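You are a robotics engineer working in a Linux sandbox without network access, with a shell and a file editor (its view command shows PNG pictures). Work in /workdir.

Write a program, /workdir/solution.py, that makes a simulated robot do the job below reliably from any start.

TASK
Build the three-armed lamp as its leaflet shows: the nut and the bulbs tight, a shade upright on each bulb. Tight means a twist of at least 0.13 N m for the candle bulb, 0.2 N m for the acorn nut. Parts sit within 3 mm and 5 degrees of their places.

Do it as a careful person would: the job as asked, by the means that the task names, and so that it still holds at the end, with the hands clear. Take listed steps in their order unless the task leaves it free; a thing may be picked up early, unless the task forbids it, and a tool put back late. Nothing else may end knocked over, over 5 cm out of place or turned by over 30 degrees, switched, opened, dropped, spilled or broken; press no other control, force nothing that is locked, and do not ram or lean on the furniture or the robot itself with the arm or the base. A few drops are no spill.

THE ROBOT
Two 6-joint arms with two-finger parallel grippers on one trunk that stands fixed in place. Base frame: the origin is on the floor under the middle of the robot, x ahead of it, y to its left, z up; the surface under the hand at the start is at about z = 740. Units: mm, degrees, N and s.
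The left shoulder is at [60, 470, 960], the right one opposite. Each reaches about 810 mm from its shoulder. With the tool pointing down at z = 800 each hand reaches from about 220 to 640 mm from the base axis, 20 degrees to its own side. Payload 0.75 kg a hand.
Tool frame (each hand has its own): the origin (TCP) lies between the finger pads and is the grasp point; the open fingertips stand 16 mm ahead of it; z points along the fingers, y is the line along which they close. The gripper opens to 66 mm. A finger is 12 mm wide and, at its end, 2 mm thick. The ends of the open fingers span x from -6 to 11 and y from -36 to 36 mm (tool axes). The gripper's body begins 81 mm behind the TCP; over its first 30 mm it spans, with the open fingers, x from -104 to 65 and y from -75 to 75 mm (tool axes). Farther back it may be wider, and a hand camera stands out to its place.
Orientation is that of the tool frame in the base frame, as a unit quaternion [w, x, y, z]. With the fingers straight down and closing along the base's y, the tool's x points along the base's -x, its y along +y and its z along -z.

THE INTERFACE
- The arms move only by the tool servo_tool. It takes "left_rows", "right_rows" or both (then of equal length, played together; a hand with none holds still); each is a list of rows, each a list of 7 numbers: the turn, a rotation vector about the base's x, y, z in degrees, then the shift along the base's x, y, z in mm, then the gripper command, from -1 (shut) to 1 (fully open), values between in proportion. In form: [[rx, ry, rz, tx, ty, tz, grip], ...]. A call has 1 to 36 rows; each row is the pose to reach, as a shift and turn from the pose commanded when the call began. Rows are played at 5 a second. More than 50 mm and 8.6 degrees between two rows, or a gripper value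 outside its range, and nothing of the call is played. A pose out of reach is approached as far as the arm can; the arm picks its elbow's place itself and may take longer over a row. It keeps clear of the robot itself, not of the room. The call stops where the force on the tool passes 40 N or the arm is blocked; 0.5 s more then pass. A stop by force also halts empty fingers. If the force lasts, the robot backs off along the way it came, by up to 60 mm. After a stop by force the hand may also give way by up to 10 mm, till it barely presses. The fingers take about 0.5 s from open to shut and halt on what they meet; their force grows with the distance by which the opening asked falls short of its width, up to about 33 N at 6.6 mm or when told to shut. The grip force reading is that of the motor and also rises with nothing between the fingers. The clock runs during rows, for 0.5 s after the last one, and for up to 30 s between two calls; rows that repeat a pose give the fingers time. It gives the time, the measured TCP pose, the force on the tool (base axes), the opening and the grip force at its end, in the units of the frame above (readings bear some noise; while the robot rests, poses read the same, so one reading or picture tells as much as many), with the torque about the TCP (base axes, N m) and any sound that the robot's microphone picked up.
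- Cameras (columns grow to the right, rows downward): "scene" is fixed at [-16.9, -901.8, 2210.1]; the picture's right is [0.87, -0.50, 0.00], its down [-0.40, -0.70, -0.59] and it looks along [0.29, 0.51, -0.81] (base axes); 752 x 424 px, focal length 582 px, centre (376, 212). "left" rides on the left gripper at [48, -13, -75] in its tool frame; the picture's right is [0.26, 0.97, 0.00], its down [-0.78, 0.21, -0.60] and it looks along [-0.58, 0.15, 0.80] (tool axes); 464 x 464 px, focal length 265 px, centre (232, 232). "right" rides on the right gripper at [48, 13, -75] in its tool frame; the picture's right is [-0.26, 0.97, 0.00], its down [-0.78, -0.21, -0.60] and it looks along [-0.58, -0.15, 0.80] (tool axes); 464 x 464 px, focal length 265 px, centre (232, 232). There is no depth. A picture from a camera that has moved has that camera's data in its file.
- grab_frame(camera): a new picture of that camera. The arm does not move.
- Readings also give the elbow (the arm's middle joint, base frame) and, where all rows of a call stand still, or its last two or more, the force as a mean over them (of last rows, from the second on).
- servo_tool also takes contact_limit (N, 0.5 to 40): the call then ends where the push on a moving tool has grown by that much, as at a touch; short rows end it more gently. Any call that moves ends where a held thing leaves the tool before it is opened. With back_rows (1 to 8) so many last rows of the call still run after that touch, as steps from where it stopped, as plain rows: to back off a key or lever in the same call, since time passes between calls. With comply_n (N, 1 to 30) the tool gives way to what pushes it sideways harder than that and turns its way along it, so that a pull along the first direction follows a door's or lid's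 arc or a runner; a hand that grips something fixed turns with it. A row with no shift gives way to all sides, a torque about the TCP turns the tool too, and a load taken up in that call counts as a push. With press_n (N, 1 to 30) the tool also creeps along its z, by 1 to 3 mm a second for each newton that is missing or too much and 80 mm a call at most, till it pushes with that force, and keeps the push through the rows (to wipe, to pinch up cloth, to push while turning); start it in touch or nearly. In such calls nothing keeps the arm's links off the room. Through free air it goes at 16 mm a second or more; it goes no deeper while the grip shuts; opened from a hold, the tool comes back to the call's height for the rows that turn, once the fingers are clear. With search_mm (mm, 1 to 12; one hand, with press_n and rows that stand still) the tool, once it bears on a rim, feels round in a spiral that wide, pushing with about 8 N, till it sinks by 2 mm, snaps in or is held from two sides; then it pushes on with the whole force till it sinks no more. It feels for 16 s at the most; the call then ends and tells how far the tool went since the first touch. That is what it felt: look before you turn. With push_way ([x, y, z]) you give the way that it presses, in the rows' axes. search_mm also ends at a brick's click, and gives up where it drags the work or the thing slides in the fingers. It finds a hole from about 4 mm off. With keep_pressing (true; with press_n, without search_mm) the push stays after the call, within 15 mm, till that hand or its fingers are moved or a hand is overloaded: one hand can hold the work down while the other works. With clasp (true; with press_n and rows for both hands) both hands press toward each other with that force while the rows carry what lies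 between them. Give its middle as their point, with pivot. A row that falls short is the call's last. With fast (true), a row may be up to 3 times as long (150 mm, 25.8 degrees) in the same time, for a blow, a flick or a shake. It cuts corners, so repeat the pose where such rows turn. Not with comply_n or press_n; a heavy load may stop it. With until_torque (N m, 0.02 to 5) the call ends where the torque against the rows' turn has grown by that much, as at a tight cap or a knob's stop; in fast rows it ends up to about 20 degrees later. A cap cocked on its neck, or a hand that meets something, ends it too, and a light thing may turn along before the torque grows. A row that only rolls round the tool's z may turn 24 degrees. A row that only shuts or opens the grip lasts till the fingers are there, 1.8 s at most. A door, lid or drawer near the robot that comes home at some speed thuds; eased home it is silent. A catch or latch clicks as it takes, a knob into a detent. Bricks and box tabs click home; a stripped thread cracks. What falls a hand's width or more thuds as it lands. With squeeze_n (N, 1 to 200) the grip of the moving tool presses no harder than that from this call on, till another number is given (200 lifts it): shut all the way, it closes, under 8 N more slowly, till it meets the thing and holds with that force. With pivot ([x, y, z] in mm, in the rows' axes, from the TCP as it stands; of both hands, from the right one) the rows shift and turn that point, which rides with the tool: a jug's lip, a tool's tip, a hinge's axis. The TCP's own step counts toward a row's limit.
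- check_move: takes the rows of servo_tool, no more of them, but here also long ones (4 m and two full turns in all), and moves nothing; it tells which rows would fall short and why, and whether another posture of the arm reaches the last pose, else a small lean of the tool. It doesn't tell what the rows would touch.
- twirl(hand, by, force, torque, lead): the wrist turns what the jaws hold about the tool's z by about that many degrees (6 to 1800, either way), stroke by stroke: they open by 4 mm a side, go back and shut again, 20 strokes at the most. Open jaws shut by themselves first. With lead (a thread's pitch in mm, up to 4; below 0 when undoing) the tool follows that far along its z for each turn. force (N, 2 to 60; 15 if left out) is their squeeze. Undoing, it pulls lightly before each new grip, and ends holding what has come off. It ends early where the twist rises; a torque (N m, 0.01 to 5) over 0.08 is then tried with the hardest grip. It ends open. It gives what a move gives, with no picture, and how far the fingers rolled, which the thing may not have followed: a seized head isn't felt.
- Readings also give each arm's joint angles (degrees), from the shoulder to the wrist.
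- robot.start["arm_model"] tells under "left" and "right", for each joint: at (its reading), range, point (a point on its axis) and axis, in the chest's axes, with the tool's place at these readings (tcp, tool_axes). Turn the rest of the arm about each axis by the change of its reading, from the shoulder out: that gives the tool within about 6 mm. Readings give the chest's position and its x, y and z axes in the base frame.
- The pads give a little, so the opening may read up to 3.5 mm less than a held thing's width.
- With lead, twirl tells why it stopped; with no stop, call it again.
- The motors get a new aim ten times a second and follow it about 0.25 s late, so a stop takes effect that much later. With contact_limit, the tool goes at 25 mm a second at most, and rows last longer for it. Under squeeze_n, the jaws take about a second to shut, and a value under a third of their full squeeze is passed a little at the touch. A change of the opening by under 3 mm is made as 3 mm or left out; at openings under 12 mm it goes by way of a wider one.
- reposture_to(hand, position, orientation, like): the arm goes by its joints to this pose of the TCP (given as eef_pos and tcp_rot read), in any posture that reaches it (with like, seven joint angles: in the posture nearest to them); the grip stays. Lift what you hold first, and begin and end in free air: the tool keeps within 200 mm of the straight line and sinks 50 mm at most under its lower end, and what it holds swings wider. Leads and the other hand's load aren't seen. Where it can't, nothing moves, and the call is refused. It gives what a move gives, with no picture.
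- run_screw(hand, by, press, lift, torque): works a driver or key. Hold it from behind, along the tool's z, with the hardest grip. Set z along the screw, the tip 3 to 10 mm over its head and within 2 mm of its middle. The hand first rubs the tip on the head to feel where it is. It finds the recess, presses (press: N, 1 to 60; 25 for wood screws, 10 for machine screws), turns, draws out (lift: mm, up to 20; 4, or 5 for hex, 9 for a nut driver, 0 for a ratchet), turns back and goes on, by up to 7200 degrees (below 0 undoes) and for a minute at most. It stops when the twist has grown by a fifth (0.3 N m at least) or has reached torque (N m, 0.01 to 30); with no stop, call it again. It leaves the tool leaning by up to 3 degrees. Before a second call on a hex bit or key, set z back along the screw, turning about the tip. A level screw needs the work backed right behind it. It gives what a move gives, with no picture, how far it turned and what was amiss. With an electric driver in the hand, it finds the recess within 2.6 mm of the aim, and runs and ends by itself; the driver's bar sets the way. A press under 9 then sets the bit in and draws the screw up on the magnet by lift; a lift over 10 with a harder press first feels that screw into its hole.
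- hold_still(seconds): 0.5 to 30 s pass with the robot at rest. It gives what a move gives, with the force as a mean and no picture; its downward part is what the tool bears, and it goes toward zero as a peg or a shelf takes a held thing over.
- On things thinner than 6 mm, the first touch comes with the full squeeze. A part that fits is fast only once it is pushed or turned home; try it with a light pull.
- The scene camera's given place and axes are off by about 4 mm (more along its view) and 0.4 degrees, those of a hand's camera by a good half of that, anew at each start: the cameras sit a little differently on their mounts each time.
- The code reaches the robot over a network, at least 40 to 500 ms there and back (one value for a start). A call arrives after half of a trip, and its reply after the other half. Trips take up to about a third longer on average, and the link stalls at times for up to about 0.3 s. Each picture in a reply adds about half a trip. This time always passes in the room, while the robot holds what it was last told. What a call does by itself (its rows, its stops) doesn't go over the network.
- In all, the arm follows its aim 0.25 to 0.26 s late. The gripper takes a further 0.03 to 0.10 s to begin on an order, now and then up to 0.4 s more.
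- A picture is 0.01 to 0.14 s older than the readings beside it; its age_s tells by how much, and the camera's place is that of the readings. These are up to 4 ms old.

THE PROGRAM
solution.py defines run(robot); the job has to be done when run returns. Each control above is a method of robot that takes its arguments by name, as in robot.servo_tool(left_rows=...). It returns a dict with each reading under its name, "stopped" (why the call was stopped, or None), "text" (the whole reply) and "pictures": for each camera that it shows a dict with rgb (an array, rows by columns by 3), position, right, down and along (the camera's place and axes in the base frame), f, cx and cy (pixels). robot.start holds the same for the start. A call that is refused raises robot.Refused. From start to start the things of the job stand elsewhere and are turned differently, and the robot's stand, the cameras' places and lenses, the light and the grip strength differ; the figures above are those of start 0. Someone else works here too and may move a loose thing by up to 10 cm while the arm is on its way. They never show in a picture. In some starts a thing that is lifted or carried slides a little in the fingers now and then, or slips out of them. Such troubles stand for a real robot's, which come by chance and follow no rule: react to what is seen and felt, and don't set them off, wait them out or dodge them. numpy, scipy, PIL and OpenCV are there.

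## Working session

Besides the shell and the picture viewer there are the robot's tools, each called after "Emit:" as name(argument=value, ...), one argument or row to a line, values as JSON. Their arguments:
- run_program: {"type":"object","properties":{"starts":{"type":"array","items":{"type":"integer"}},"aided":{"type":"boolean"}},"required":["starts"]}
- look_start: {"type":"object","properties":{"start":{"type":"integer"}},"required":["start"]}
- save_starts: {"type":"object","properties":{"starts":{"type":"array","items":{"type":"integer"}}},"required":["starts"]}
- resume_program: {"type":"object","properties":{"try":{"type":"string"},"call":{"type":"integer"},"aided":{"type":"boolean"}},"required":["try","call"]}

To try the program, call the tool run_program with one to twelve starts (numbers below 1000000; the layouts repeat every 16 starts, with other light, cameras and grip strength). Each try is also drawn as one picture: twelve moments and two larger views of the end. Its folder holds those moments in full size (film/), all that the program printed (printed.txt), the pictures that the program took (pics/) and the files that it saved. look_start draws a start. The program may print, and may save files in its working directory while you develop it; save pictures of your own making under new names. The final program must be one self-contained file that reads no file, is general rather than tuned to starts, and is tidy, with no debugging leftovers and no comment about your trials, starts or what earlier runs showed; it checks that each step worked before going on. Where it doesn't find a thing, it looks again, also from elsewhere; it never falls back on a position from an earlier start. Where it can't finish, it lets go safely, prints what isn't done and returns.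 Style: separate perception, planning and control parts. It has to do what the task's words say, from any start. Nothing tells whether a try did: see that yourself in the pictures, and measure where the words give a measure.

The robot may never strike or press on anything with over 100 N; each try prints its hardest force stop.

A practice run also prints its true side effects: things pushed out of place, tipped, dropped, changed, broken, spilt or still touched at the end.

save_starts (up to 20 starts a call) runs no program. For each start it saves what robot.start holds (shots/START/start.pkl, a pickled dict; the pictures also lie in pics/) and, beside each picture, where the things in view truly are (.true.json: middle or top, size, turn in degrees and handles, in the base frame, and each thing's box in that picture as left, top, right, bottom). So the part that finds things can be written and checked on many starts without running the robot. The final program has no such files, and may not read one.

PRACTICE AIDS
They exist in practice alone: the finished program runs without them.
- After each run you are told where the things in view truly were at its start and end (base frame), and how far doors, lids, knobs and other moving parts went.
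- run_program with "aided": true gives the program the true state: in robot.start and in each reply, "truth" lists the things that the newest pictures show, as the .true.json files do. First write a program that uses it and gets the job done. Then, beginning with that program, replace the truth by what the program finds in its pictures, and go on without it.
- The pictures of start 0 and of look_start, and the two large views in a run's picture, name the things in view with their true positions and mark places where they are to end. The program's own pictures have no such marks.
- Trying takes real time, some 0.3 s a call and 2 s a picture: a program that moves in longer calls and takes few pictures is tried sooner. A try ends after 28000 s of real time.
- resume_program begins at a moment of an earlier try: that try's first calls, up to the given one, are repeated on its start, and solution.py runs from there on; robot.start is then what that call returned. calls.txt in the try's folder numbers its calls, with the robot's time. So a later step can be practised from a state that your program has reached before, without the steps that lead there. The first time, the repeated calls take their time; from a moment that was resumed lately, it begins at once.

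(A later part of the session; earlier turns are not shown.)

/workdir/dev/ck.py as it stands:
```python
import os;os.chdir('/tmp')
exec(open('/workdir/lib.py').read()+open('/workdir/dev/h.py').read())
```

```bash
cd /workdir; cat src/e_fitting.py src/h_clearance.py; grep -n "def \|^class " src/f_finding.py src/d_pictures.py; cat dev/h.py dev/dry.py
```

```text
# ======================================================================================
# Perception: fitting a shape's edges to pictures
# ======================================================================================

def hidden(points, eye, things):
    """Which points the things hide from the eye."""
    ways, lengths = unit(eye - points), norm(eye - points)
    blocked = np.zeros(len(points), bool)
    for thing in things:
        along = dot(thing.middle - points, ways)
        half = np.sqrt(np.maximum(thing.shape.radius ** 2 - norm(thing.middle - points) ** 2 + along ** 2, 0))
        first, last = np.maximum(along - half, 2), np.minimum(along + half, lengths - 10)
        near = (first < last) & ~blocked
        if near.any():
            steps = np.linspace(first[near], last[near], int((last - first)[near].max() / thing.shape.wall) + 2).T
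            blocked[near] = thing.distance(points[near, None] + ways[near, None] * steps[..., None], 1).min(1) < -0.35
    return blocked


class Sighting:
    """The edges that a thing should show in one picture, and where the picture has them."""

    def __init__(self, thing, picture, others=(), carrier=np.eye(4)):
        self.picture, self.carrier = picture, carrier
        placed = Thing(thing.shape, carrier @ thing.T)
        eye = apply(inverse(placed.T), pos(picture.T)[None])[0]
        self.scale = picture.focal / norm(eye - thing.shape.middle)
        columns = thing.shape.edges(eye, max(1.5, 4.5 / self.scale))
        points = apply(placed.T, columns[0])
        keep = picture.sees(points, 6)[1] & (points[:, 2] > TABLE_Z - 3)
        keep[keep] = ~hidden(points[keep], pos(picture.T), [placed, *others])
        self.points, self.tangents, self.outward, self.outline, self.materials = (c[keep] for c in columns)
        self.reach = self.targets = self.normals = self.strength = None

    def search(self, T, reach):
        """Look across each edge for the step in colour that suits it best: `reach` pixels far, more if close by."""
        picture, T = self.picture, self.carrier @ T
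        reach = self.reach = 2 + (reach - 2) * np.clip(self.scale, 1, 3)
        uv, along, out = (picture.project(apply(T, self.points + d))[0] for d in (0, self.tangents * 0.2, self.outward * 0.2))
        along = unit(along - uv)
        normals = along[:, ::-1] * [1, -1]
        normals *= np.where(dot(normals, out - uv) < 0, -1, 1)[:, None]
        offsets = np.arange(-2 * np.ceil(reach) - 6, 2 * np.ceil(reach) + 7) / 2
        lines = uv[:, None] + normals[:, None] * offsets[:, None]
        colour = sum(sample(picture.colour, lines + along[:, None] * s) for s in (-1.2, 0, 1.2)) / 3
        slope = norm(np.gradient(colour, axis=1)) * 2
        contrast = norm(np.gradient(np.log(colour + 12), axis=1)) * 2
        own = np.zeros(lines.shape[:2], np.float32)
        for material in np.unique(self.materials):
            rows = self.materials == material
            own[rows] = sample(picture.classes[material], lines[rows]) / 255
        inner, outer = np.roll(own, 4, 1), np.roll(own, -4, 1)
        score = contrast / (contrast + 0.12) * (0.25 + 0.75 * inner)
        score *= np.where(self.outline[:, None], 1 - 0.45 * outer, 0.8)
        score *= (slope >= np.roll(slope, 1, 1)) & (slope > np.roll(slope, -1, 1)) & (np.abs(offsets) <= reach)
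        best = np.clip((score * np.exp(-(offsets / reach) ** 2)).argmax(1), 1, len(offsets) - 2)
        rows = np.arange(len(uv))
        before, peak, after = (slope[rows, best + k] for k in (-1, 0, 1))
        found = offsets[best] + np.clip((after - before) / np.maximum(2 * peak - before - after, 1e-6), -1, 1) / 4
        self.normals, self.targets = normals, dot(uv, normals) + found
        self.strength = ramp(score[rows, best], 0.08, 0.4)

    def residuals(self, T):
        """Pixel gaps, and how they change as the edge points move."""
        picture = self.picture
        points = apply(self.carrier @ T, self.points)
        uv, depth = picture.project(points)
        slant = dot(self.normals, uv - picture.centre)[:, None]
        gradient = np.hstack([self.normals * picture.focal, -slant]) / np.maximum(depth, 1)[:, None] @ rot(picture.T).T
        return dot(uv, self.normals) - self.targets, gradient, points


class Fit:
    """A fitted pose, with the number of edge points expected in each picture and the share that was found."""

    def __init__(self, T, shares, counts):
        self.T, self.shares, self.counts = T, np.array(shares), np.array(counts)
        self.share = float(self.shares @ self.counts / max(self.counts.sum(), 1))


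def fit_pose(thing, pictures, others=(), slack=(6.0, 6.0), reaches=(10, 6, 3.5, 2, 2), carriers=None):
    """Fit a thing to pictures. `slack` is the doubt in its turn and place: two or six numbers.

    With `carriers`, the thing's pose counts from a frame that stood at these poses for the pictures.
    """
    slack = np.repeat(slack, 6 // len(slack)) ** -2.0
    carriers = [np.eye(4)] * len(pictures) if carriers is None else carriers
    start, T = thing.T @ pose(thing.shape.middle), thing.T
    sightings = []
    for stage, reach in enumerate(reaches):
        if stage % 2 == 0 and (stage < len(reaches) - 1 or not stage):
            sightings = [Sighting(Thing(thing.shape, T), p, others, c) for p, c in zip(pictures, carriers)]
        usable = [s for s in sightings if len(s.points) > 5]
        for sighting in usable:
            sighting.search(T, reach)
        for narrowing in (2.5, 4, 4):
            centred = T @ pose(thing.shape.middle)
            H, g = np.diag(slack), slack * difference(centred, start)
            for s in usable:
                gaps, gradient, points = s.residuals(T)
                levers = apply(inverse(s.carrier), points) - pos(centred)
                J = np.einsum("ni,nij->nj", gradient @ rot(s.carrier), motion_jacobian(levers))
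                weights = s.strength / ((s.reach / narrowing) ** 2 + gaps ** 2) / 4
                H, g = H + J.T @ (J * weights[:, None]), g + J.T @ (gaps * weights)
            T = nudged(centred, -np.linalg.solve(H, g)) @ pose(-thing.shape.middle)
    shares = [float(np.mean(s.strength * ramp(np.abs(s.residuals(T)[0]), 1.6, 0.8))) if len(s.points) > 5 else 0.0
              for s in sightings]
    return Fit(T, shares, [len(s.points) for s in sightings])


def best_fit(shape, starts, pictures, others, slack, carriers=None):
    """Fit a shape from each of several poses, and finish the fit that suits the pictures best."""
    rough = [fit_pose(Thing(shape, T), pictures[:4], others, slack, (9, 6, 3), carriers) for T in starts]
    T = max(rough, key=lambda fit: fit.share).T
    return fit_pose(Thing(shape, T), pictures, others, slack, (4, 3, 2, 2), carriers)


def fit_sockets(column, pictures, others):
    """Find how a column is turned, once its place is known."""
    turned = [Thing(COLUMN, T) for T in column.T @ pose(R=about(Z, np.arange(-60, 60, 10)))]
    best = max((fit_pose(thing, pictures[:3], others, (0.1, 0.1, 8, 0.3, 0.3, 0.2), (3,)) for thing in turned), key=lambda fit: fit.share)
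    return fit_pose(Thing(COLUMN, best.T), pictures, others, (0.2, 0.2, 8, 2, 2, 0.6), (3, 2, 2))


def fit_spokes(shade, pictures):
    """The shade's pose, turned so that one of its three bright spokes lies along its x."""
    poses = shade.T @ pose(R=about(Z, np.arange(0, 360, 4)))
    points = apply(poses, spread(*SPOKE, 2.5)).reshape(-1, 3)
    total, count = np.zeros(len(points)), np.zeros(len(points))
    for picture in pictures:
        seen = picture.sees(points)[1] & ~hidden(points, pos(picture.T), [shade])
        if seen.any():
            light = np.log(sample(picture.colour, picture.project(points)[0][None])[0, :, 0] + 25)
            total, count = total + seen * (light - np.median(light[seen])), count + seen
    scores = total.reshape(3, 30, -1).sum((0, 2)) / (count.reshape(3, 30, -1).sum((0, 2)) + 5)
    return poses[ndimage.gaussian_filter1d(scores, 1, mode="wrap").argmax()]


# ======================================================================================
# Planning: clearance and paths
# ======================================================================================

class Probe:
    """Points of a moving body, in small clusters so that far things are ruled out quickly."""

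    def __init__(self, points, spacing, padding=0.0):
        seeds = points[thinned(points, spacing)]
        owner = norm(points[:, None] - seeds).argmin(1)
        self.clusters = np.array([np.resize(points[owner == k], (np.bincount(owner).max(), 3)) for k in range(len(seeds))])
        self.centres = self.clusters.mean(1)
        self.radii = norm(self.clusters - self.centres[:, None]).max(1)
        self.points, self.padding = points, padding

    def clearance(self, poses, things, within):
        """For each pose, the gap to the table and the things, cut off at `within`."""
        reach = within + self.padding
        gaps = np.minimum((poses[:, 2, :3] @ self.points.T).min(1) + poses[:, 2, 3] - TABLE_Z, reach)
        centres = apply(poses, self.centres)
        for thing in things:
            rows, columns = np.nonzero(thing.distance(centres, reach + self.radii.max() + 1) - self.radii < gaps[:, None])
            if len(rows):
                np.minimum.at(gaps, rows, thing.distance(apply(poses[rows], self.clusters[columns]), reach).min(1))
        return gaps - self.padding


def finger_probe(shape):
    skin = shape.pieces[0].surface(1.5)[0]
    tip = skin[skin[:, 2] > -4]
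    return Probe(np.vstack([tip[thinned(tip, 2.5)], shape.points]), 16)


FINGER_PROBES = [finger_probe(shape) for shape in FINGERS]
PALM_PROBE = Probe(PALM.points, 36, 4)
LINK_PROBE = Probe(np.outer(np.arange(0, 301, 20), Z), 50, 46)


@functools.cache
def load_probe(shape):
    return Probe(shape.points, 20)


def hand_clearance(tools, openings, things, within):
    """The gap that fingers and palm keep at these tool poses."""
    half = np.broadcast_to(openings, len(tools))[:, None] * Y / 2
    gaps = [probe.clearance(tools @ pose(half * side), things, within) for probe, side in zip(FINGER_PROBES, (1, -1))]
    return np.minimum.reduce([*gaps, PALM_PROBE.clearance(tools, things, within)])


def forearm_pose(elbow, wrist):
    return pose(elbow, frame(wrist - elbow, np.cross(wrist - elbow, [0.01, 0.02, 1])))


def hand_body(tool, opening):
    return [*fingers(tool, opening), Thing(PALM, tool)]


def arm_body(kinematics, joints, opening):
    """An arm as things that the other one has to avoid."""
    elbow, wrist, tool = kinematics.links(joints)
    return [*hand_body(tool, opening), Thing(LINK, forearm_pose(elbow, wrist))]


class Space:
    """The room that one arm has among some things, with its opening and its load (posed in the tool)."""

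    MARGIN = 22.0

    def __init__(self, kinematics, things, opening, load=None, table=None):
        self.kinematics, self.opening, self.load, self.table = kinematics, opening, load, table
        self.things = [*things, Thing(TRUNK, pose())]

    def clearance(self, joints, within=MARGIN, opening=None):
        """The smallest gap for each set of joint angles; -99 out of reach."""
        result = np.full(len(joints), -99.0)
        valid = self.kinematics.room(joints) > -1.5
        if valid.any():
            elbow, wrist, tools = self.kinematics.links(joints[valid])
            openings = np.broadcast_to(self.opening if opening is None else opening, len(joints))[valid]
            gaps = [hand_clearance(tools, openings, self.things, within),
                    LINK_PROBE.clearance(forearm_pose(elbow, wrist), self.things, within)]
            if self.load:
                gaps.append(load_probe(self.load.shape).clearance(tools @ self.load.T, self.things, within))
            result[valid] = np.minimum.reduce(gaps)
        return result

    def line_clearance(self, starts, shifts, steps, within=8.0, opening=None):
        """The smallest gap while tool poses go straight by these shifts; -99 where they cannot."""
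        gaps, before = np.full(len(starts), float(within)), None
        for share in np.linspace(0, 1, steps):
            joints = self.kinematics.solve(shifted(starts, shifts * share))
            if before is not None:
                joints[~(np.abs(joints - before).max(1) < 40)] = np.nan
            joints[gaps < -3] = np.nan
            gaps, before = np.minimum(gaps, self.clearance(joints, within, opening)), joints
        return gaps

    def _risk(self, joints):
        """How far a load goes beyond its bounds: over the table's edge, or leaning."""
        if not self.load:
            return np.zeros(len(joints))
        poses = self.kinematics.tool(joints) @ self.load.T
        outside = self.table.distance(apply(poses, self.load.shape.middle[None])[:, 0]) + 25
        return np.maximum(np.maximum(outside, angle_between(axis_z(poses), Z) - MOST_LEAN.get(self.load.shape, 180)), 0)

    def _stations(self, start, goal, count, risk):
        """Free joint angles round and above the straight way."""
        random = np.random.default_rng(count)
        between = start + (goal - start) * np.clip(random.uniform(-0.3, 1.3, (count * 8, 1)), 0, 1)
        scales = random.uniform(0.1, 1, (len(between), 1))
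        tools = self.kinematics.tool(between)
        turns = random.normal(size=(len(tools), 3)) * 30
        if self.load and self.load.shape in MOST_LEAN:
            tools[:, :3, :3] = np.array([turn_onto(axis, Z) for axis in axis_z(tools @ self.load.T)]) @ rot(tools)
            turns *= Z
        shifts = random.normal(size=(len(tools), 3)) * [110, 110, 70] + Z * 110
        ends = self.kinematics.tool(np.array([start, goal]))
        tools = [shifted(ends, Z * 45), shifted(ends, Z * 100), ends @ pose(-Z * 60), nudged(tools, np.hstack([turns, shifts]) * scales)]
        joints = self.kinematics.solve(np.concatenate(tools))
        joints = joints[self.kinematics.room(joints) > 2]
        return joints[(self.clearance(joints) > self.MARGIN - 0.1) & (self._risk(joints) < risk)][:count]

    def path(self, start, goal):
        """Joint waypoints from start to goal, or None. Tight ends may be left and entered gradually."""
        ends = np.array([start, goal])
        end_gaps, end_tools, risk = self.clearance(ends), self.kinematics.tool(ends), self._risk(ends).max() + 4

        def is_free(a, b):
            joints = np.linspace(a, b, int(travel(a, b) / 14) + 3)[1:-1]
            steps = difference(self.kinematics.tool(joints)[:, None], end_tools)
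            needed = (end_gaps - 3 + 0.15 * (norm(steps[..., 3:]) + norm(steps[..., :3]))).min(1)
            needed = np.minimum(needed, self.MARGIN - 2)
            return self._risk(joints).max() < risk and all((self.clearance(joints[k::3]) > needed[k::3]).all() for k in (1, 0, 2))

        if is_free(start, goal):
            return [goal]
        for count in (40, 150):
            nodes = np.vstack([ends, self._stations(start, goal, count, risk)])
            costs, checked = travel(nodes[:, None], nodes) + 60, set()
            costs[0, 1] = costs[1, 0] = np.inf
            while len(checked) < 4 * count:
                lengths, before = dijkstra(costs, indices=1, return_predecessors=True)
                if np.isinf(lengths[0]):
                    break
                route = [0]
                while route[-1] != 1:
                    route.append(before[route[-1]])
                for i, j in zip(route, route[1:]):
                    if (i, j) not in checked:
                        checked |= {(i, j)}
                        if not is_free(nodes[i], nodes[j]):
                            costs[i, j] = costs[j, i] = np.inf
                            costs[:, [i, j]] += 25  # so that the search turns to other stations
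                            break
                else:
                    return list(nodes[route[1:]])
        return None


MOST_LEAN = {COLUMN: 6, SHADE: 20}


def travel(a, b):
    """Roughly how far the hand's corners go between two sets of joint angles."""
    return norm((a - b) * [9, 9, 7, 3.5, 3.5, 2])
src/f_finding.py:7:def sphere_directions(count):
src/f_finding.py:20:def cell_centres(cells):
src/f_finding.py:24:def cells_of(points):
src/f_finding.py:28:def gathered(picture, layers, level):
src/f_finding.py:35:class Backdrop:
src/f_finding.py:38:    def __init__(self, pictures):
src/f_finding.py:49:    def _find_leaflet(cloth, pictures):
src/f_finding.py:50:        def border(margin):
src/f_finding.py:61:    def weights(self, picture):
src/f_finding.py:76:class Votes:
src/f_finding.py:79:    def __init__(self, pictures, backdrop, known):
src/f_finding.py:96:    def erase(self, thing):
src/f_finding.py:110:    def scorer(self, shape, count):
src/f_finding.py:118:        def rate(poses):
src/f_finding.py:128:    def _borne(self, cells, height):
src/f_finding.py:133:    def leftovers(self, count):
src/f_finding.py:144:    def guesses(self, shape, count):
src/f_finding.py:169:def climb(T, shape, rate, standing):
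src/f_finding.py:183:def best_views(thing, pictures, count=6):
src/f_finding.py:196:def colour_match(thing, pictures, others=()):
src/f_finding.py:209:def rated(shape, fit, pictures, others):
src/f_finding.py:216:def verify(guess, pictures, others):
src/f_finding.py:233:def overlap(a, b):
src/f_finding.py:238:def is_sure(thing):
src/f_finding.py:242:def find(shape, count, votes, pictures, known):
src/f_finding.py:269:def lacking(group, things):
src/f_finding.py:275:def take_stock(pictures, backdrop, known):
src/d_pictures.py:7:def blur(image, sigma):
src/d_pictures.py:11:def sample(image, uv):
src/d_pictures.py:18:def flattened(image, H, shape):
src/d_pictures.py:22:def ramp(values, zero, one):
src/d_pictures.py:26:def log_colour(rgb, sigma):
src/d_pictures.py:32:class Camera:
src/d_pictures.py:35:    def __init__(self, hand, kinematics):
src/d_pictures.py:43:    def place(self, joints):
src/d_pictures.py:46:    def table_colour(self, rgb):
src/d_pictures.py:54:class Picture:
src/d_pictures.py:57:    def __init__(self, camera, data, joints, opening):
src/d_pictures.py:71:    def tool(self):
src/d_pictures.py:74:    def _classify(self, table):
src/d_pictures.py:87:    def _finger_mask(self):
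src/d_pictures.py:95:    def project(self, points):
src/d_pictures.py:100:    def sees(self, points, margin=3):
src/d_pictures.py:107:    def cover(self, things):
src/d_pictures.py:118:    def plan_view(self, corner, cell, shape):
src/d_pictures.py:124:    def rays(self, uv):
src/d_pictures.py:127:    def on_level(self, uv, height=TABLE_Z):
src/d_pictures.py:132:class Grain:
src/d_pictures.py:138:    def __init__(self, cell, values, weights):
src/d_pictures.py:142:    def of(cls, picture, cell):
src/d_pictures.py:154:    def merged(cls, grains):
src/d_pictures.py:158:    def matches(self, other, reach, half=13, step=17):
src/d_pictures.py:183:def ground_jacobian(picture, points):
src/d_pictures.py:190:class Calibration:
src/d_pictures.py:196:    def __init__(self, cameras):
src/d_pictures.py:201:    def _adopt(self):
src/d_pictures.py:207:    def _prediction(self, picture):
src/d_pictures.py:214:    def _adjust(self, pictures, links, noise):
src/d_pictures.py:221:            def add(columns, J, residuals, weights):
src/d_pictures.py:244:    def solve(self, pictures):
src/d_pictures.py:256:    def register(self, picture):


# ---------------- dev harness
import pickle,time,os,sys,traceback,types,resource
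np.set_printoptions(precision=2,suppress=True,linewidth=220)
cv2.setNumThreads(1)
SH={s.name:s for s in (LEAFLET,COLUMN,SHADE,ARM_RACK,BULB_RACK,SLEEVE_BOARD,ARM,COVER,BULB,SLEEVE,NUT,HOLDER_ON_PAN)}
LOG=open('log.txt','w');CALLS=[];SPY=[None];SHOTS=[];NSHOT=[0]
def log(*a):
    s=SPY[0];print(f'{s.n:4d}' if s else '',*[round(float(x),2) if isinstance(x,(float,np.floating)) else x for x in a],file=LOG,flush=True)
class Spy:
    def __init__(s,r,n=0):s.r=r;s.n=n;s.start=r.start;s.Refused=r.Refused;s.last=r.start;s.truth=None;SPY[0]=s
    def __getattr__(s,k):
        f=getattr(s.r,k)
        def g(**kw):
            s.n+=1;o=f(**kw)
            if k!='grab_frame' and k!='check_move':s.last=o
            if o.get('truth'):s.truth=o['truth']
            CALLS.append((s.n,k,{a:(np.array(b,np.float32) if 'rows' in a else b) for a,b in kw.items()},{a:b for a,b in o.items() if a not in('pictures','text')}))
            opts={a:b for a,b in kw.items() if 'rows' not in a};snd=[v for a,v in o.items() if 'sound' in a and v]
            if k=='servo_tool' and (o.get('stopped') or 'out of reach' in o['text'] or snd or 'search_mm' in kw):log('      call',opts,'|',o.get('stopped'),snd,'|',brief(o))
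            return o
        return g
def brief(o):
    return ' / '.join(l for l in o['text'].split('\n') if not l.startswith(('left_','right_','chest','clock')))[:300]
MOD=sys.modules['sol']=types.ModuleType('sol')
for _k,_v in list(globals().items()):
    if isinstance(_v,type) and _v.__module__==__name__:_v.__module__='sol';setattr(MOD,_k,_v)
class Pk(pickle.Pickler):
    def persistent_id(s,o):
        if isinstance(o,Shape) and o.name in SH:return o.name
        if isinstance(o,Spy):return 'robot'
        if isinstance(o,Grain):
            if not os.path.exists('grain.pkl'):pickle.dump((o.cell,o.values,o.weights),open('grain.pkl','wb'))
            return 'grain'
def mark(job):
    s=SPY[0]
    with open(f'{s.n}.ck','wb') as f:Pk(f).dump(job)
    log('---- mark clock',s.last['clock'],'cpu',int(time.process_time()),'mem',resource.getrusage(0).ru_maxrss//1024)
    if STOP(job):raise KeyboardInterrupt
def restore(path,spy):
    class U(pickle.Unpickler):
        def persistent_load(s,k):return spy if k=='robot' else Grain(*pickle.load(open(os.path.dirname(path)+'/grain.pkl','rb'))) if k=='grain' else SH[k]
    return U(open(path,'rb')).load()
def overlay(p,things,size=300,focus=None,radius=None,label=''):
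    focus=things[0].middle if focus is None else focus;radius=radius or max(things[0].shape.radius,35)
    c,d=p.project(np.array(focus));h=np.clip(radius/max(d,20)*p.focal*1.15,15,232);s=size/2/h;c=np.clip(c,h,464-h)
    M=np.array([[s,0,size/2-s*c[0]],[0,s,size/2-s*c[1]]]);im=cv2.warpAffine(p.rgb,M,(size,size),flags=cv2.INTER_CUBIC)
    for t in things:
        S=Sighting(t,p,[o for o in things if o is not t])
        if len(S.points)<2:continue
        S.search(t.T,2);r=S.residuals(t.T)[0];ok=(abs(r)<1)&(S.strength>0.4)
        for (u,v),k in zip(p.project(apply(t.T,S.points))[0]*s+M[:,2],ok):cv2.circle(im,(int(u*8),int(v*8)),6,(0,255,0) if k else (255,0,0),-1,cv2.LINE_AA,3)
    im=cv2.rotate(im,cv2.ROTATE_180) if rot(p.T)[2,1]>0 else im
    cv2.putText(im,label,(2,12),0,0.45,(255,255,0));os.makedirs('ov',exist_ok=True);NSHOT[0]+=1
    cv2.imwrite(f'ov/{SPY[0].n if SPY[0] else 0:04d}_{NSHOT[0]:03d}.jpg',im[...,::-1])
def note(*a,pictures=(),things=(),trace=False):
    if a:log(*a)
    if trace:log('      at',' < '.join(f'{f.name}' for f in traceback.extract_tb(sys.exc_info()[2])[::-1]))
    for p in pictures:overlay(p,things,label=f'{SPY[0].n if SPY[0] else 0} {str(a[0]).strip()} {p.camera.hand}')
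def of(c,shape):return [t for t in c.things if t.shape is shape]
STOP=lambda job:False
RESUME=None
_run,_Job=run,Job
def run(robot):
    global Job
    spy=Spy(robot,RESUME[1] if RESUME else 0)
    try:
        if RESUME:
            job=restore(f'/workdir/runs/{RESUME[0]}/{RESUME[1]}.ck',spy);Job=lambda r:job
        _run(spy)
    except KeyboardInterrupt:print('stopped')
    except Exception:log(traceback.format_exc());print(traceback.format_exc()[-500:])
    log('END clock',spy.last['clock'],'cpu',int(time.process_time()))
    pickle.dump(CALLS,open('calls.pkl','wb'))
"""dry run of the planning: python dev/dry.py layouts..."""
import os,sys,pickle,time,traceback,types
os.chdir('/tmp')
exec(open('/workdir/lib.py').read())
np.set_printoptions(precision=1,suppress=True,linewidth=220)
SH={s.name:s for s in (LEAFLET,COLUMN,SHADE,ARM_RACK,BULB_RACK,SLEEVE_BOARD,ARM,COVER,BULB,SLEEVE,NUT,HOLDER_ON_PAN)}
LAY=pickle.load(open('/workdir/dev/layouts.pkl','rb'));START=pickle.load(open('/workdir/shots/0/start.pkl','rb'))
V=int(os.environ.get('V',0));OUT=[];JOB=[None];STAT={}
def log(*a):
    s=' '.join(str(round(float(x),1) if isinstance(x,(float,np.floating)) else x) for x in a)
    if V:print(s,flush=True)
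def note(*a,pictures=(),things=(),trace=False):
    k=str(a[0]).strip()
    if k in('fetch','hand over','haul','MISHAP','tighten') or V>1:log(*a)
    if k=='fetch':OUT.append(a[1][:2]+a[3][0].upper()+('~' if round(a[7],1)!=a[7] or a[7] in(36.85,48.8) else '')+(f'({a[5].max():.0f})' if a[5].max()<-3 else ''))
    if k=='hand over':OUT[-1]+='>'
    if k=='haul':OUT.append('H'+a[1][0].upper()+str(a[6][:2].round().astype(int)))
    if k=='MISHAP':OUT.append(f'[{a[1]}]')
    if trace:log('      at',' < '.join(f'{f.name}' for f in traceback.extract_tb(sys.exc_info()[2])[::-1]))
def mark(job):pass
def _follow(s,w,pace=1.0):
    STAT['travel']+=sum(travel(a,b) for a,b in zip([s.joints,*w],w));s.joints=np.array(w[-1])
def _slide(s,goal,pace=0.4,**o):
    start=s.tool;dense=s.kinematics.solve(nudged(start,np.linspace(0,1,20)[:,None]*difference(goal,start)))
    if not np.abs(np.diff(dense,axis=0)).max()<20:raise Mishap(f"the {s.hand} arm cannot go straight there")
    if s.kinematics.room(dense).min()<-0.5:OUT.append(f'[room {s.kinematics.room(dense).min():.1f} in {sys._getframe(2).f_code.co_name}]')
    c=JOB[0].cell;g=Space(s.kinematics,c.things+c.other(s).body,s.opening).clearance(dense).min()
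    if g<0.3:OUT.append(f'[gap {g:.1f} in {sys._getframe(2).f_code.co_name}]');log(OUT[-1])
    s.joints=dense[-1]
def _settle(s,goal,*a,**k):
    q=s.kinematics.solve(goal)
    if np.isnan(q).any():raise Mishap('cannot reach')
    s.joints=q;return 0.5
def _open(s,o):s.opening=float(o)
W=[0]
def _shut(s,f):s.opening=W[0]
def _press(s,f,rows=5,**o):
    if TARGET[0] is not None:s.joints=s.kinematics.solve(TARGET[0]@inverse(s.load.T))
def _haul(s,tools,f):s.joints=s.kinematics.solve(tools[-1])
def _roll(s,by,step=22,**o):s.joints=s.joints+np.eye(6)[5]*by*s.kinematics.signs[5]
Arm.follow,Arm.slide,Arm.settle,Arm.open_to,Arm.shut,Arm.press,Arm.haul,Arm.roll=_follow,_slide,_settle,_open,_shut,_press,_haul,_roll
Arm.pin=lambda s:None;Arm.twist=0.0
def _snap(c,arm):STAT['pics']+=1;return types.SimpleNamespace(tool=arm.tool,T=arm.camera.place(arm.joints),camera=arm.camera)
Cell.snap=_snap;Cell.refit=lambda *a,**k:True
_view=Cell.view
def view(c,*a,**k):
    r=_view(c,*a,**k)
    if not r:OUT.append(f'[no view in {sys._getframe(1).f_code.co_name}]')
    return r
Cell.view=view
def measure_load(cell,arm):return [cell.snap(arm),cell.snap(cell.other(arm))]
_shut_on=shut_on
def shut_on(arm,tool,width,*a):W[0]=float(width);_shut_on(arm,tool,width,*a)
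TARGET=[None];_lower=lower
def lower(cell,arm,step,anchor,seat,target):
    TARGET[0]=target
    try:return _lower(cell,arm,step,anchor,seat,target)
    finally:TARGET[0]=None
def verify(t,*a):return Thing(t.shape,t.T)
def stroke(arm,thread,idle):return 0.3
def look_again(cell):cell.wary=False;cell.spots=[]
_put=put_down
def put_down(cell,arm,goal):
    t=arm.source;_put(cell,arm,goal);t.move_to(goal);OUT[-1]+='v'
if 'review' in dir(Job):Job.review=lambda s:True
def make(n):
    job=Job(types.SimpleNamespace(start=START));c=job.cell;things,tb=LAY[n]
    c.things=[Thing(SH[k],T) for k,T in things];c.backdrop=types.SimpleNamespace(table=Hull(CLOTH,tb))
    for a in c.arms:a.joints=SURVEY[-1].copy()
    JOB[0]=job;OUT.clear();STAT.update(travel=0,pics=0);return job
if __name__=='__main__':
  import io,contextlib
  for n in map(int,sys.argv[1:]):
    job=make(n);t=time.time()
    try:
        with contextlib.redirect_stdout(sys.stdout if V else io.StringIO()):job.work((Mishap,KeyError))
    except Exception:traceback.print_exc()
    print(n,f'{time.time()-t:.0f}s',int(STAT['travel']/1000),'m',STAT['pics'],'pics',' '.join(OUT),'UNDONE' if job.undone() else '',job.undone() or '',flush=True)
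```

```bash
cd /workdir; sed -n 180,283p src/f_finding.py; sed -n 54,130p src/d_pictures.py; sed -n 186,270p src/d_pictures.py
```

```text
    return T, float(rate(T[None])[0])


def best_views(thing, pictures, count=6):
    """The pictures that show a thing largest, from different sides."""
    points = apply(thing.T, thing.shape.points[:40])
    sights = np.array([thing.middle - pos(picture.T) for picture in pictures])
    worth = np.array([picture.sees(points)[1].mean() for picture in pictures]) * (150 / np.maximum(norm(sights), 100)) ** 1.5
    chosen = []
    while len(chosen) < count and worth.max() > 0.03:
        chosen.append(worth.argmax())
        worth = worth * ramp(angle_between(sights, sights[chosen[-1]]), -15, 45)
        worth[chosen] = 0
    return [pictures[k] for k in chosen]


def colour_match(thing, pictures, others=()):
    """The share of a thing's visible surface that has its material's colour in the pictures."""
    total = count = 0.0
    points, normals = apply(thing.T, thing.shape.points[:150]), thing.shape.normals[:150] @ rot(thing.T).T
    for picture in pictures:
        pixels, seen = picture.sees(points)
        seen &= dot(unit(pos(picture.T) - points), normals) > 0.35
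        seen[seen] = ~hidden(points[seen], pos(picture.T), [thing, *others])
        total += picture.classes[thing.shape.materials[:150][seen], pixels[seen, 1], pixels[seen, 0]].sum() / 255
        count += seen.sum()
    return total / max(count, 8)


def rated(shape, fit, pictures, others):
    """The thing at a fitted pose, with its quality from edges and colours."""
    thing = Thing(shape, fit.T)
    thing.quality = fit.share * np.sqrt(colour_match(thing, pictures, others)) * ramp(fit.counts.sum(), 10, 50)
    return thing


def verify(guess, pictures, others):
    """Fit a guess to the pictures that show it best; returns the thing as they have it."""
    shape, views, starts = guess.shape, best_views(guess, pictures), [guess.T]
    if shape is NUT:
        axes = np.vstack([heading(np.arange(0, 360, 45)), Z])
        starts += list(pose(guess.middle, frame(axes, np.cross(axes, [0.1, 0.2, 1]))) @ pose(-shape.middle))
    fit = best_fit(shape, starts, views, others, (0.3, 0.3, 8, 8, 8, 0.6) if shape in STANDING else (12, 6))
    if shape is COLUMN:
        fit = fit_sockets(Thing(shape, fit.T), views, others)
    thing = rated(shape, fit, views, others)
    if shape is SHADE:
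        thing.T = fit_spokes(thing, views)
    if shape is SLEEVE and axis_z(thing.T)[2] < 0:
        thing.T = thing.T @ SLEEVE_FLIP
    return thing


def overlap(a, b):
    """The share of a's surface that lies in or on b."""
    return float((b.distance(apply(a.T, a.shape.points), 5) < 1).mean())


def is_sure(thing):
    return thing.quality > (0.45 if thing.shape is SHADE or thing.shape in STANDING else 0.6)


def find(shape, count, votes, pictures, known):
    """Up to `count` things of a shape, other than the known ones."""
    if shape is ARM:
        rate, guesses = votes.scorer(ARM, 250), []
        for T, score in votes.guesses(HOLDER_ON_PAN, 6 + 5 * count):
            poses = T @ pose(R=about(Z, np.arange(0, 360, 8))) @ inverse(HOLDER)
            guesses.append(climb(poses[rate(poses).argmax()], ARM, rate, False))
    else:
        guesses = votes.guesses(shape, 4 + 5 * count)
    found = []
    for T, score in sorted(guesses, key=lambda pair: -pair[1]):
        sure = [thing for thing in found if is_sure(thing)]
        if score > 0.05 and len(sure) < count and all(overlap(Thing(shape, T), thing) < 0.2 for thing in sure):
            thing = verify(Thing(shape, T), pictures, known + sure)
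            if all(overlap(thing, other) < 0.3 for other in known + sure):
                found.append(thing)
    things = []
    for thing in sorted(found, key=lambda thing: -thing.quality):
        if thing.quality > 0.33 and len(things) < count and all(overlap(thing, other) < 0.3 for other in things):
            things.append(thing)
            votes.erase(thing)
    return things


STOCK = [{COLUMN: 1, SHADE: 3, ARM_RACK: 1, BULB_RACK: 1, SLEEVE_BOARD: 1}, {ARM: 3}, {COVER: 1, BULB: 3}, {SLEEVE: 3, NUT: 1}]


def lacking(group, things):
    """How many of each shape in a group of the stock are not among the things."""
    counts = {shape: count - sum(thing.shape is shape for thing in things) for shape, count in group.items()}
    return {shape: count for shape, count in counts.items() if count > 0}


def take_stock(pictures, backdrop, known):
    """The known things and those of the rest that the pictures show, found from large to small."""
    known = list(known)
    for group in STOCK:
        if lacking(group, known):
            votes = Votes(pictures, backdrop, known)
            for shape, count in lacking(group, known).items():
                known += find(shape, count, votes, pictures, known)
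    return known
class Picture:
    """A hand camera's picture with its pose, its colour classes and what the own fingers hide."""

    def __init__(self, camera, data, joints, opening):
        self.camera, self.rgb, self.opening = camera, data["rgb"], opening
        self.focal, self.centre = data["f"], np.array([data["cx"], data["cy"]]) - 0.5
        self.size = np.array(self.rgb.shape[1::-1])
        told = pose(data["position"], frame(data["along"], data["down"]))
        self.joints = camera.kinematics.solve(told @ inverse(camera.nominal), true=False)
        if np.isnan(self.joints).any():
            self.joints = joints
        self.T = camera.place(self.joints)
        self.colour = blur(self.rgb.astype(np.float32), 0.6)
        self.classes = self._classify(camera.table_colour(self.rgb))
        self.fingers = self._finger_mask()

    @property
    def tool(self):
        return self.T @ inverse(self.camera.mount)

    def _classify(self, table):
        """For each material a layer that tells, from 0 to 255, how well each pixel's colour suits it."""
        blue, red, light = (channel - level for channel, level in zip(log_colour(self.rgb, 0.8), table))
        warm = red + blue / 3
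        pale = ramp(blue, -0.09, -0.15) * ramp(blue, -0.68, -0.52) * ramp(red, 0.26, 0.16)
        layers = {BRASS: ramp(blue, -0.52, -0.72) * ramp(red, 0.7, 0.5) * ramp(light, -1.6, -1.1),
                  DARK: pale * ramp(light - blue, -0.05, -0.4),
                  WHITE: pale * ramp(light + blue, -1.3, -0.7) * ramp(light - 2 * blue, 0.0, 0.25) * ramp(warm, -0.055, -0.09),
                  RED: ramp(red, 0.25, 0.45) * ramp(blue, -0.55, -0.35),
                  WOOD: pale * ramp(blue, -0.26, -0.34) * ramp(warm, -0.11, -0.08),
                  CLOTH: ramp(blue, -0.17, -0.10) * ramp(red, 0.16, 0.08) * ramp(light, -1.4, -1.0)}
        return np.array([layers[material] * 255 for material in COLOURS], np.uint8)

    def _finger_mask(self):
        mask = np.zeros(self.rgb.shape[:2], np.uint8)
        for finger in fingers(pose(), self.opening):
            local = apply(inverse(self.camera.mount) @ finger.T, finger.shape.pieces[0].hull.points)
            uv = local[:, :2] / np.maximum(local[:, 2:], 4) * self.focal + self.centre
            cv2.fillConvexPoly(mask, cv2.convexHull(np.round(uv).astype(np.int32)), 1)
        return cv2.dilate(mask, np.ones((9, 9), np.uint8)) > 0

    def project(self, points):
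        """Pixels and depths."""
        local = (points - pos(self.T)) @ rot(self.T)
        return local[..., :2] / np.maximum(local[..., 2:], 1) * self.focal + self.centre, local[..., 2]

    def sees(self, points, margin=3):
        """Pixels of the points, and whether they are in the picture and clear of the fingers."""
        uv, depth = self.project(points)
        inside = (depth > 15) & (uv > margin).all(-1) & (uv < self.size - 1 - margin).all(-1)
        pixels = np.clip(uv + 0.5, 0, self.size - 1).astype(np.intp)
        return pixels, inside & ~self.fingers[pixels[..., 1], pixels[..., 0]]

    def cover(self, things):
        """For each material, the pixels on which the things have it, hidden or not."""
        layers = np.zeros(self.classes.shape, np.uint8)
        for thing in things:
            uv, depth = self.project(apply(thing.T, thing.shape.points))
            radii = (0.7 * thing.shape.gap * self.focal / np.maximum(depth, 30) + 1.5).astype(int)
            near = (depth > 30) & (np.abs(uv - self.centre).max(1) < self.centre[0] + radii)
            for (u, v), radius, material in zip(uv[near].round().astype(int).tolist(), radii[near].tolist(), thing.shape.materials[near]):
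                cv2.circle(layers[material], (u, v), radius, 1, -1)
        return layers

    def plan_view(self, corner, cell, shape):
        """The map from the cells of a level grid (rows along x) to pixels, and the cells' depths."""
        lens = np.array([[self.focal, 0, self.centre[0]], [0, self.focal, self.centre[1]], [0, 0, 1]])
        H = lens @ rot(self.T).T @ np.column_stack([Y * cell, X * cell, corner - pos(self.T)])
        return H, (H[2, 0] * np.arange(shape[1]) + H[2, 1] * np.arange(shape[0])[:, None] + H[2, 2]).astype(np.float32)

    def rays(self, uv):
        return np.concatenate([(uv - self.centre) / self.focal, np.ones(uv.shape[:-1] + (1,))], -1) @ rot(self.T).T

    def on_level(self, uv, height=TABLE_Z):
        rays = self.rays(uv)
        return pos(self.T) + rays * ((height - self.T[2, 3]) / rays[..., 2:])

    J = motion_jacobian(levers)
    return J[:, :2] - (levers[:, :2] / levers[:, 2:])[:, :, None] * J[:, 2:]


class Calibration:
    """Finds the joints' zero offsets and the cameras' seats from pictures that share table grain."""

    PRIOR = np.array([1.0, 1.0, 1.0, 2.5, 4.0, 3.0, 0.3, 0.3, 0.3, 1.8, 1.8, 1.8])
    PLAY = np.array([0.07, 0.07, 0.07, 0.35, 0.35, 0.35])

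    def __init__(self, cameras):
        self.cameras = cameras
        self.values = np.zeros((2, 12))
        self.grain = None

    def _adopt(self):
        for hand, values in zip(HANDS, self.values):
            camera = self.cameras[hand]
            camera.kinematics.offsets = values[:6].copy()
            camera.mount = nudged(camera.nominal, values[6:])

    def _prediction(self, picture):
        """The camera's pose by the joints, and how it changes with that hand's twelve values."""
        camera, steps = picture.camera, np.eye(6) * 0.01
        T = camera.place(picture.joints)
        varied = [camera.place(picture.joints + steps), camera.kinematics.tool(picture.joints) @ nudged(camera.mount, steps)]
        return T, difference(np.concatenate(varied), T).T / 0.01

    def _adjust(self, pictures, links, noise):
        count = 24 + 6 * len(pictures)
        for round_ in range(9):
            H, g = np.zeros((count, count)), np.zeros(count)
            H[:24, :24] = np.diag(np.tile(self.PRIOR, 2) ** -2.0)
            g[:24] = H[:24, :24] @ self.values.ravel()

            def add(columns, J, residuals, weights):
                H[np.ix_(columns, columns)] += J.T @ (J * weights[:, None])
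                g[columns] += J.T @ (residuals * weights)

            own = [24 + 6 * k + np.arange(6) for k in range(len(pictures))]
            for picture, columns in zip(pictures, own):
                T, J = self._prediction(picture)
                gap = difference(picture.T, T)
                shared = 12 * HANDS.index(picture.camera.hand) + np.arange(12)
                add(np.r_[columns, shared], np.hstack([np.eye(6), -J]), gap, 1 / (self.PLAY ** 2 + gap ** 2 / 6))
            scale = noise * max(1, 8 * 0.55 ** round_)
            for i, j, uv_i, uv_j in links:
                a, b = pictures[i].on_level(uv_i), pictures[j].on_level(uv_j)
                J = np.concatenate([ground_jacobian(pictures[i], (a + b) / 2), -ground_jacobian(pictures[j], (a + b) / 2)], 2)
                weights = 0.5 / (scale ** 2 + norm(a - b) ** 2)
                add(np.r_[own[i], own[j]], J.reshape(-1, 12), (a - b)[:, :2].ravel(), np.repeat(weights, 2))
            step = -np.linalg.solve(H, g)
            self.values += step[:24].reshape(2, 12)
            self._adopt()
            for picture, columns in zip(pictures, own):
                picture.T = nudged(picture.T, step[columns])
        self.doubt = np.sqrt(np.diag(np.linalg.inv(H))[:24]).reshape(2, 12)

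    def solve(self, pictures):
        passes = [(2.6, 65, 4.0), (1.5, 22, 1.5)] * (self.grain is None) + [(1.5, 6, 0.7), (1.5, 4, 0.6)]
        for cell, reach, noise in passes:
            grains = [Grain.of(picture, cell) for picture in pictures]
            links = []
            for i, j in itertools.combinations(range(len(pictures)), 2):
                pairs = grains[i].matches(grains[j], reach)
                if len(pairs) >= 3:
                    links.append((i, j, pictures[i].project(pairs[:, 0])[0], pictures[j].project(pairs[:, 1])[0]))
            self._adjust(pictures, links, noise)
        self.grain = Grain.merged([Grain.of(picture, 1.5) for picture in pictures])

    def register(self, picture):
        """Refine a picture's pose against the table's grain; returns how many patches agree."""
        pairs = Grain.of(picture, 1.5).matches(self.grain, 7)
        if len(pairs) < 5:
            return 0
        uv, told = picture.project(pairs[:, 0])[0], picture.T
        for scale in (3, 1.5, 0.8, 0.6, 0.6):
            gaps = (picture.on_level(uv) - pairs[:, 1])[:, :2]
            J = ground_jacobian(picture, pairs[:, 1]).reshape(-1, 6)
            weights = np.repeat(1 / (scale ** 2 + norm(gaps) ** 2), 2)
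            drift = difference(picture.T, told)
            prior = 1 / (2 * self.PLAY ** 2 + drift ** 2 / 6)
            H = J.T @ (J * weights[:, None]) + np.diag(prior)
            picture.T = nudged(picture.T, -np.linalg.solve(H, J.T @ (gaps.ravel() * weights) + prior * drift))
        return int((norm(gaps) < 1.2).sum())
```

```bash
cd /workdir; cat /tmp/aim.py; cat dev/cl.py; cat dev/lg.py; ls runs | tail -8; python dev/lg.py 023_start101 | cut -c1-220 | tail -40
```

```text
exec(open('/workdir/dev/ck.py').read())
import glob
START=pickle.load(open('/workdir/shots/0/start.pkl','rb'))
def track(run,hand):
    arm=Arm(types.SimpleNamespace(start=START),hand);K=arm.kinematics;aim=None;out=[]
    for n,k,kw,o in pickle.load(open(f'/workdir/runs/{run}/calls.pkl','rb')):
        if k=='reposture_to' and kw['hand']==hand:
            w,x,y,z=kw['orientation'];aim=pose(kw['position'],Rotation.from_quat([x,y,z,w]).as_matrix())
        elif k=='servo_tool' and hand+'_rows' in kw:
            if o['stopped'] or 'press_n' in kw:aim=None
            if aim is not None:aim=nudged(aim,kw[hand+'_rows'][-1][:6].astype(float))
        else:continue
        arm.read(o)
        if aim is not None:out.append((n,'until_torque' in kw,arm.joints,wrap(K.solve(aim,False)-arm.joints),pos(aim)-pos(K.tool(arm.joints,False)),len(kw.get(hand+'_rows',[]))))
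    return out
if __name__=='__main__':
  for run in ('023_start108','023_start101','023_start99','023_start96','023_start98'):
    for hand in HANDS:
        o=track(run,hand);d=np.array([r[3] for r in o]);c=np.array([r[4] for r in o]);st=np.array([r[1] for r in o])
        print(run[-3:],hand[0],len(o),'pct10',np.nanpercentile(d,10,0),'pct90',np.nanpercentile(d,90,0),'z',np.nanpercentile(c[:,2],[10,50,90]).round(1))
        if st.any():print('      strokes',st.sum(),'mean',d[st].mean(0),'sd',d[st].std(0),'xyz',c[st].mean(0).round(1),c[st].std(0).round(1))
  print([(r[0],r[4].round(1).tolist()) for r in track('023_start108','right') if 593<r[0]<608])
"""cl.py run from to hand : calls with readings"""
import pickle,sys,glob,numpy as np
np.set_printoptions(precision=1,suppress=True,linewidth=220)
d=glob.glob(f'/workdir/runs/{sys.argv[1]}*')[0];a,b=map(int,sys.argv[2:4]);h=sys.argv[4]
for n,k,kw,o in pickle.load(open(d+'/calls.pkl','rb')):
    if a<=n<=b and (h+'_rows' in kw or kw.get('hand')==h):
        r=kw.get(h+'_rows');f=lambda v,p=1:' '.join(f'{x:.{p}f}' for x in v)
        print(n,k[:5],(f'{len(r)}r[{f(r[-1])}]' if r is not None else ''),*[f'{x[:5]}={y}' for x,y in kw.items() if x in('press_n','until_torque','squeeze_n','search_mm')],'STOP' if o['stopped'] else '','p',f(o[h+'_eef_pos']),'F',f(o[h+'_contact_force'],0),'Tz',f'{o[h+"_torque"][2]:.2f}','j6',o[h+'_joint angles'][6],'w',o[h+'_grip_width'],*[v for x,v in o.items() if 'sound' in x and v])
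"""lg.py run [from to] : compact log; without a range, a summary"""
import sys,re,glob
run=sys.argv[1];d=glob.glob(f'/workdir/runs/{run}*')[0] if '_' in run else None
L=open(d+'/log.txt').read().split('\n')
def short(l):
    l=re.sub(r'-?\d+\.\d*',lambda m:(f'{float(m.group()):.1f}' if abs(float(m.group()))>1 else f'{float(m.group()):.2f}'.replace('0.','.')) if abs(float(m.group()))<60 else f'{float(m.group()):.0f}',l)
    l=re.sub(r' +',' ',l).replace('[ ','[').replace(' ]',']');l=re.sub(r'; the commanded pose is now the measured one.*','',l);return l[:210]
if len(sys.argv)>2:
    a,b=map(int,sys.argv[2:4]);skip=sys.argv[4] if len(sys.argv)>4 else 'XXXX'
    for l in L:
        m=re.match(r' *(\d+) ',l)
        if m and a<=int(m.group(1))<=b and not re.search(skip,l):print(short(l))
else:
    o=[]
    for l in L:
        w=l.split()
        if len(w)<2:continue
        if w[1]=='fetch':o.append(f"{w[0]}:{w[2][:2]}{'L' if ' left ' in l else 'R'}{'v' if 'shift' in l else ''}")
        elif w[1]=='haul':o.append(w[0]+':H'+w[2][0].upper())
        elif w[1]=='hand':o.append('>')
        elif w[1]=='tighten':o.append('T'+w[3][0].upper())
        elif w[1]=='MISHAP':o.append(f"[{w[0]} {' '.join(w[2:])[:70]}]")
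        elif w[1]=='END':o.append(l.strip())
        elif 'Error' in l:o.append(l.strip()[:100])
    print(d.split('/')[-1],' '.join(o))
022_start15
022_start2
022_start4
023_start101
023_start108
023_start96
023_start98
023_start99
023_start101 34:HR 53:slLv 70:arL 101:arL 133:arL 165:coR 191:nuR TL [313 the nut did not come tight on its seat] TL 359:slL 387:slR 415:slR 455:buL TR [543 the bulb did not come tight on its seat] 554:buR [572 the arm i
```

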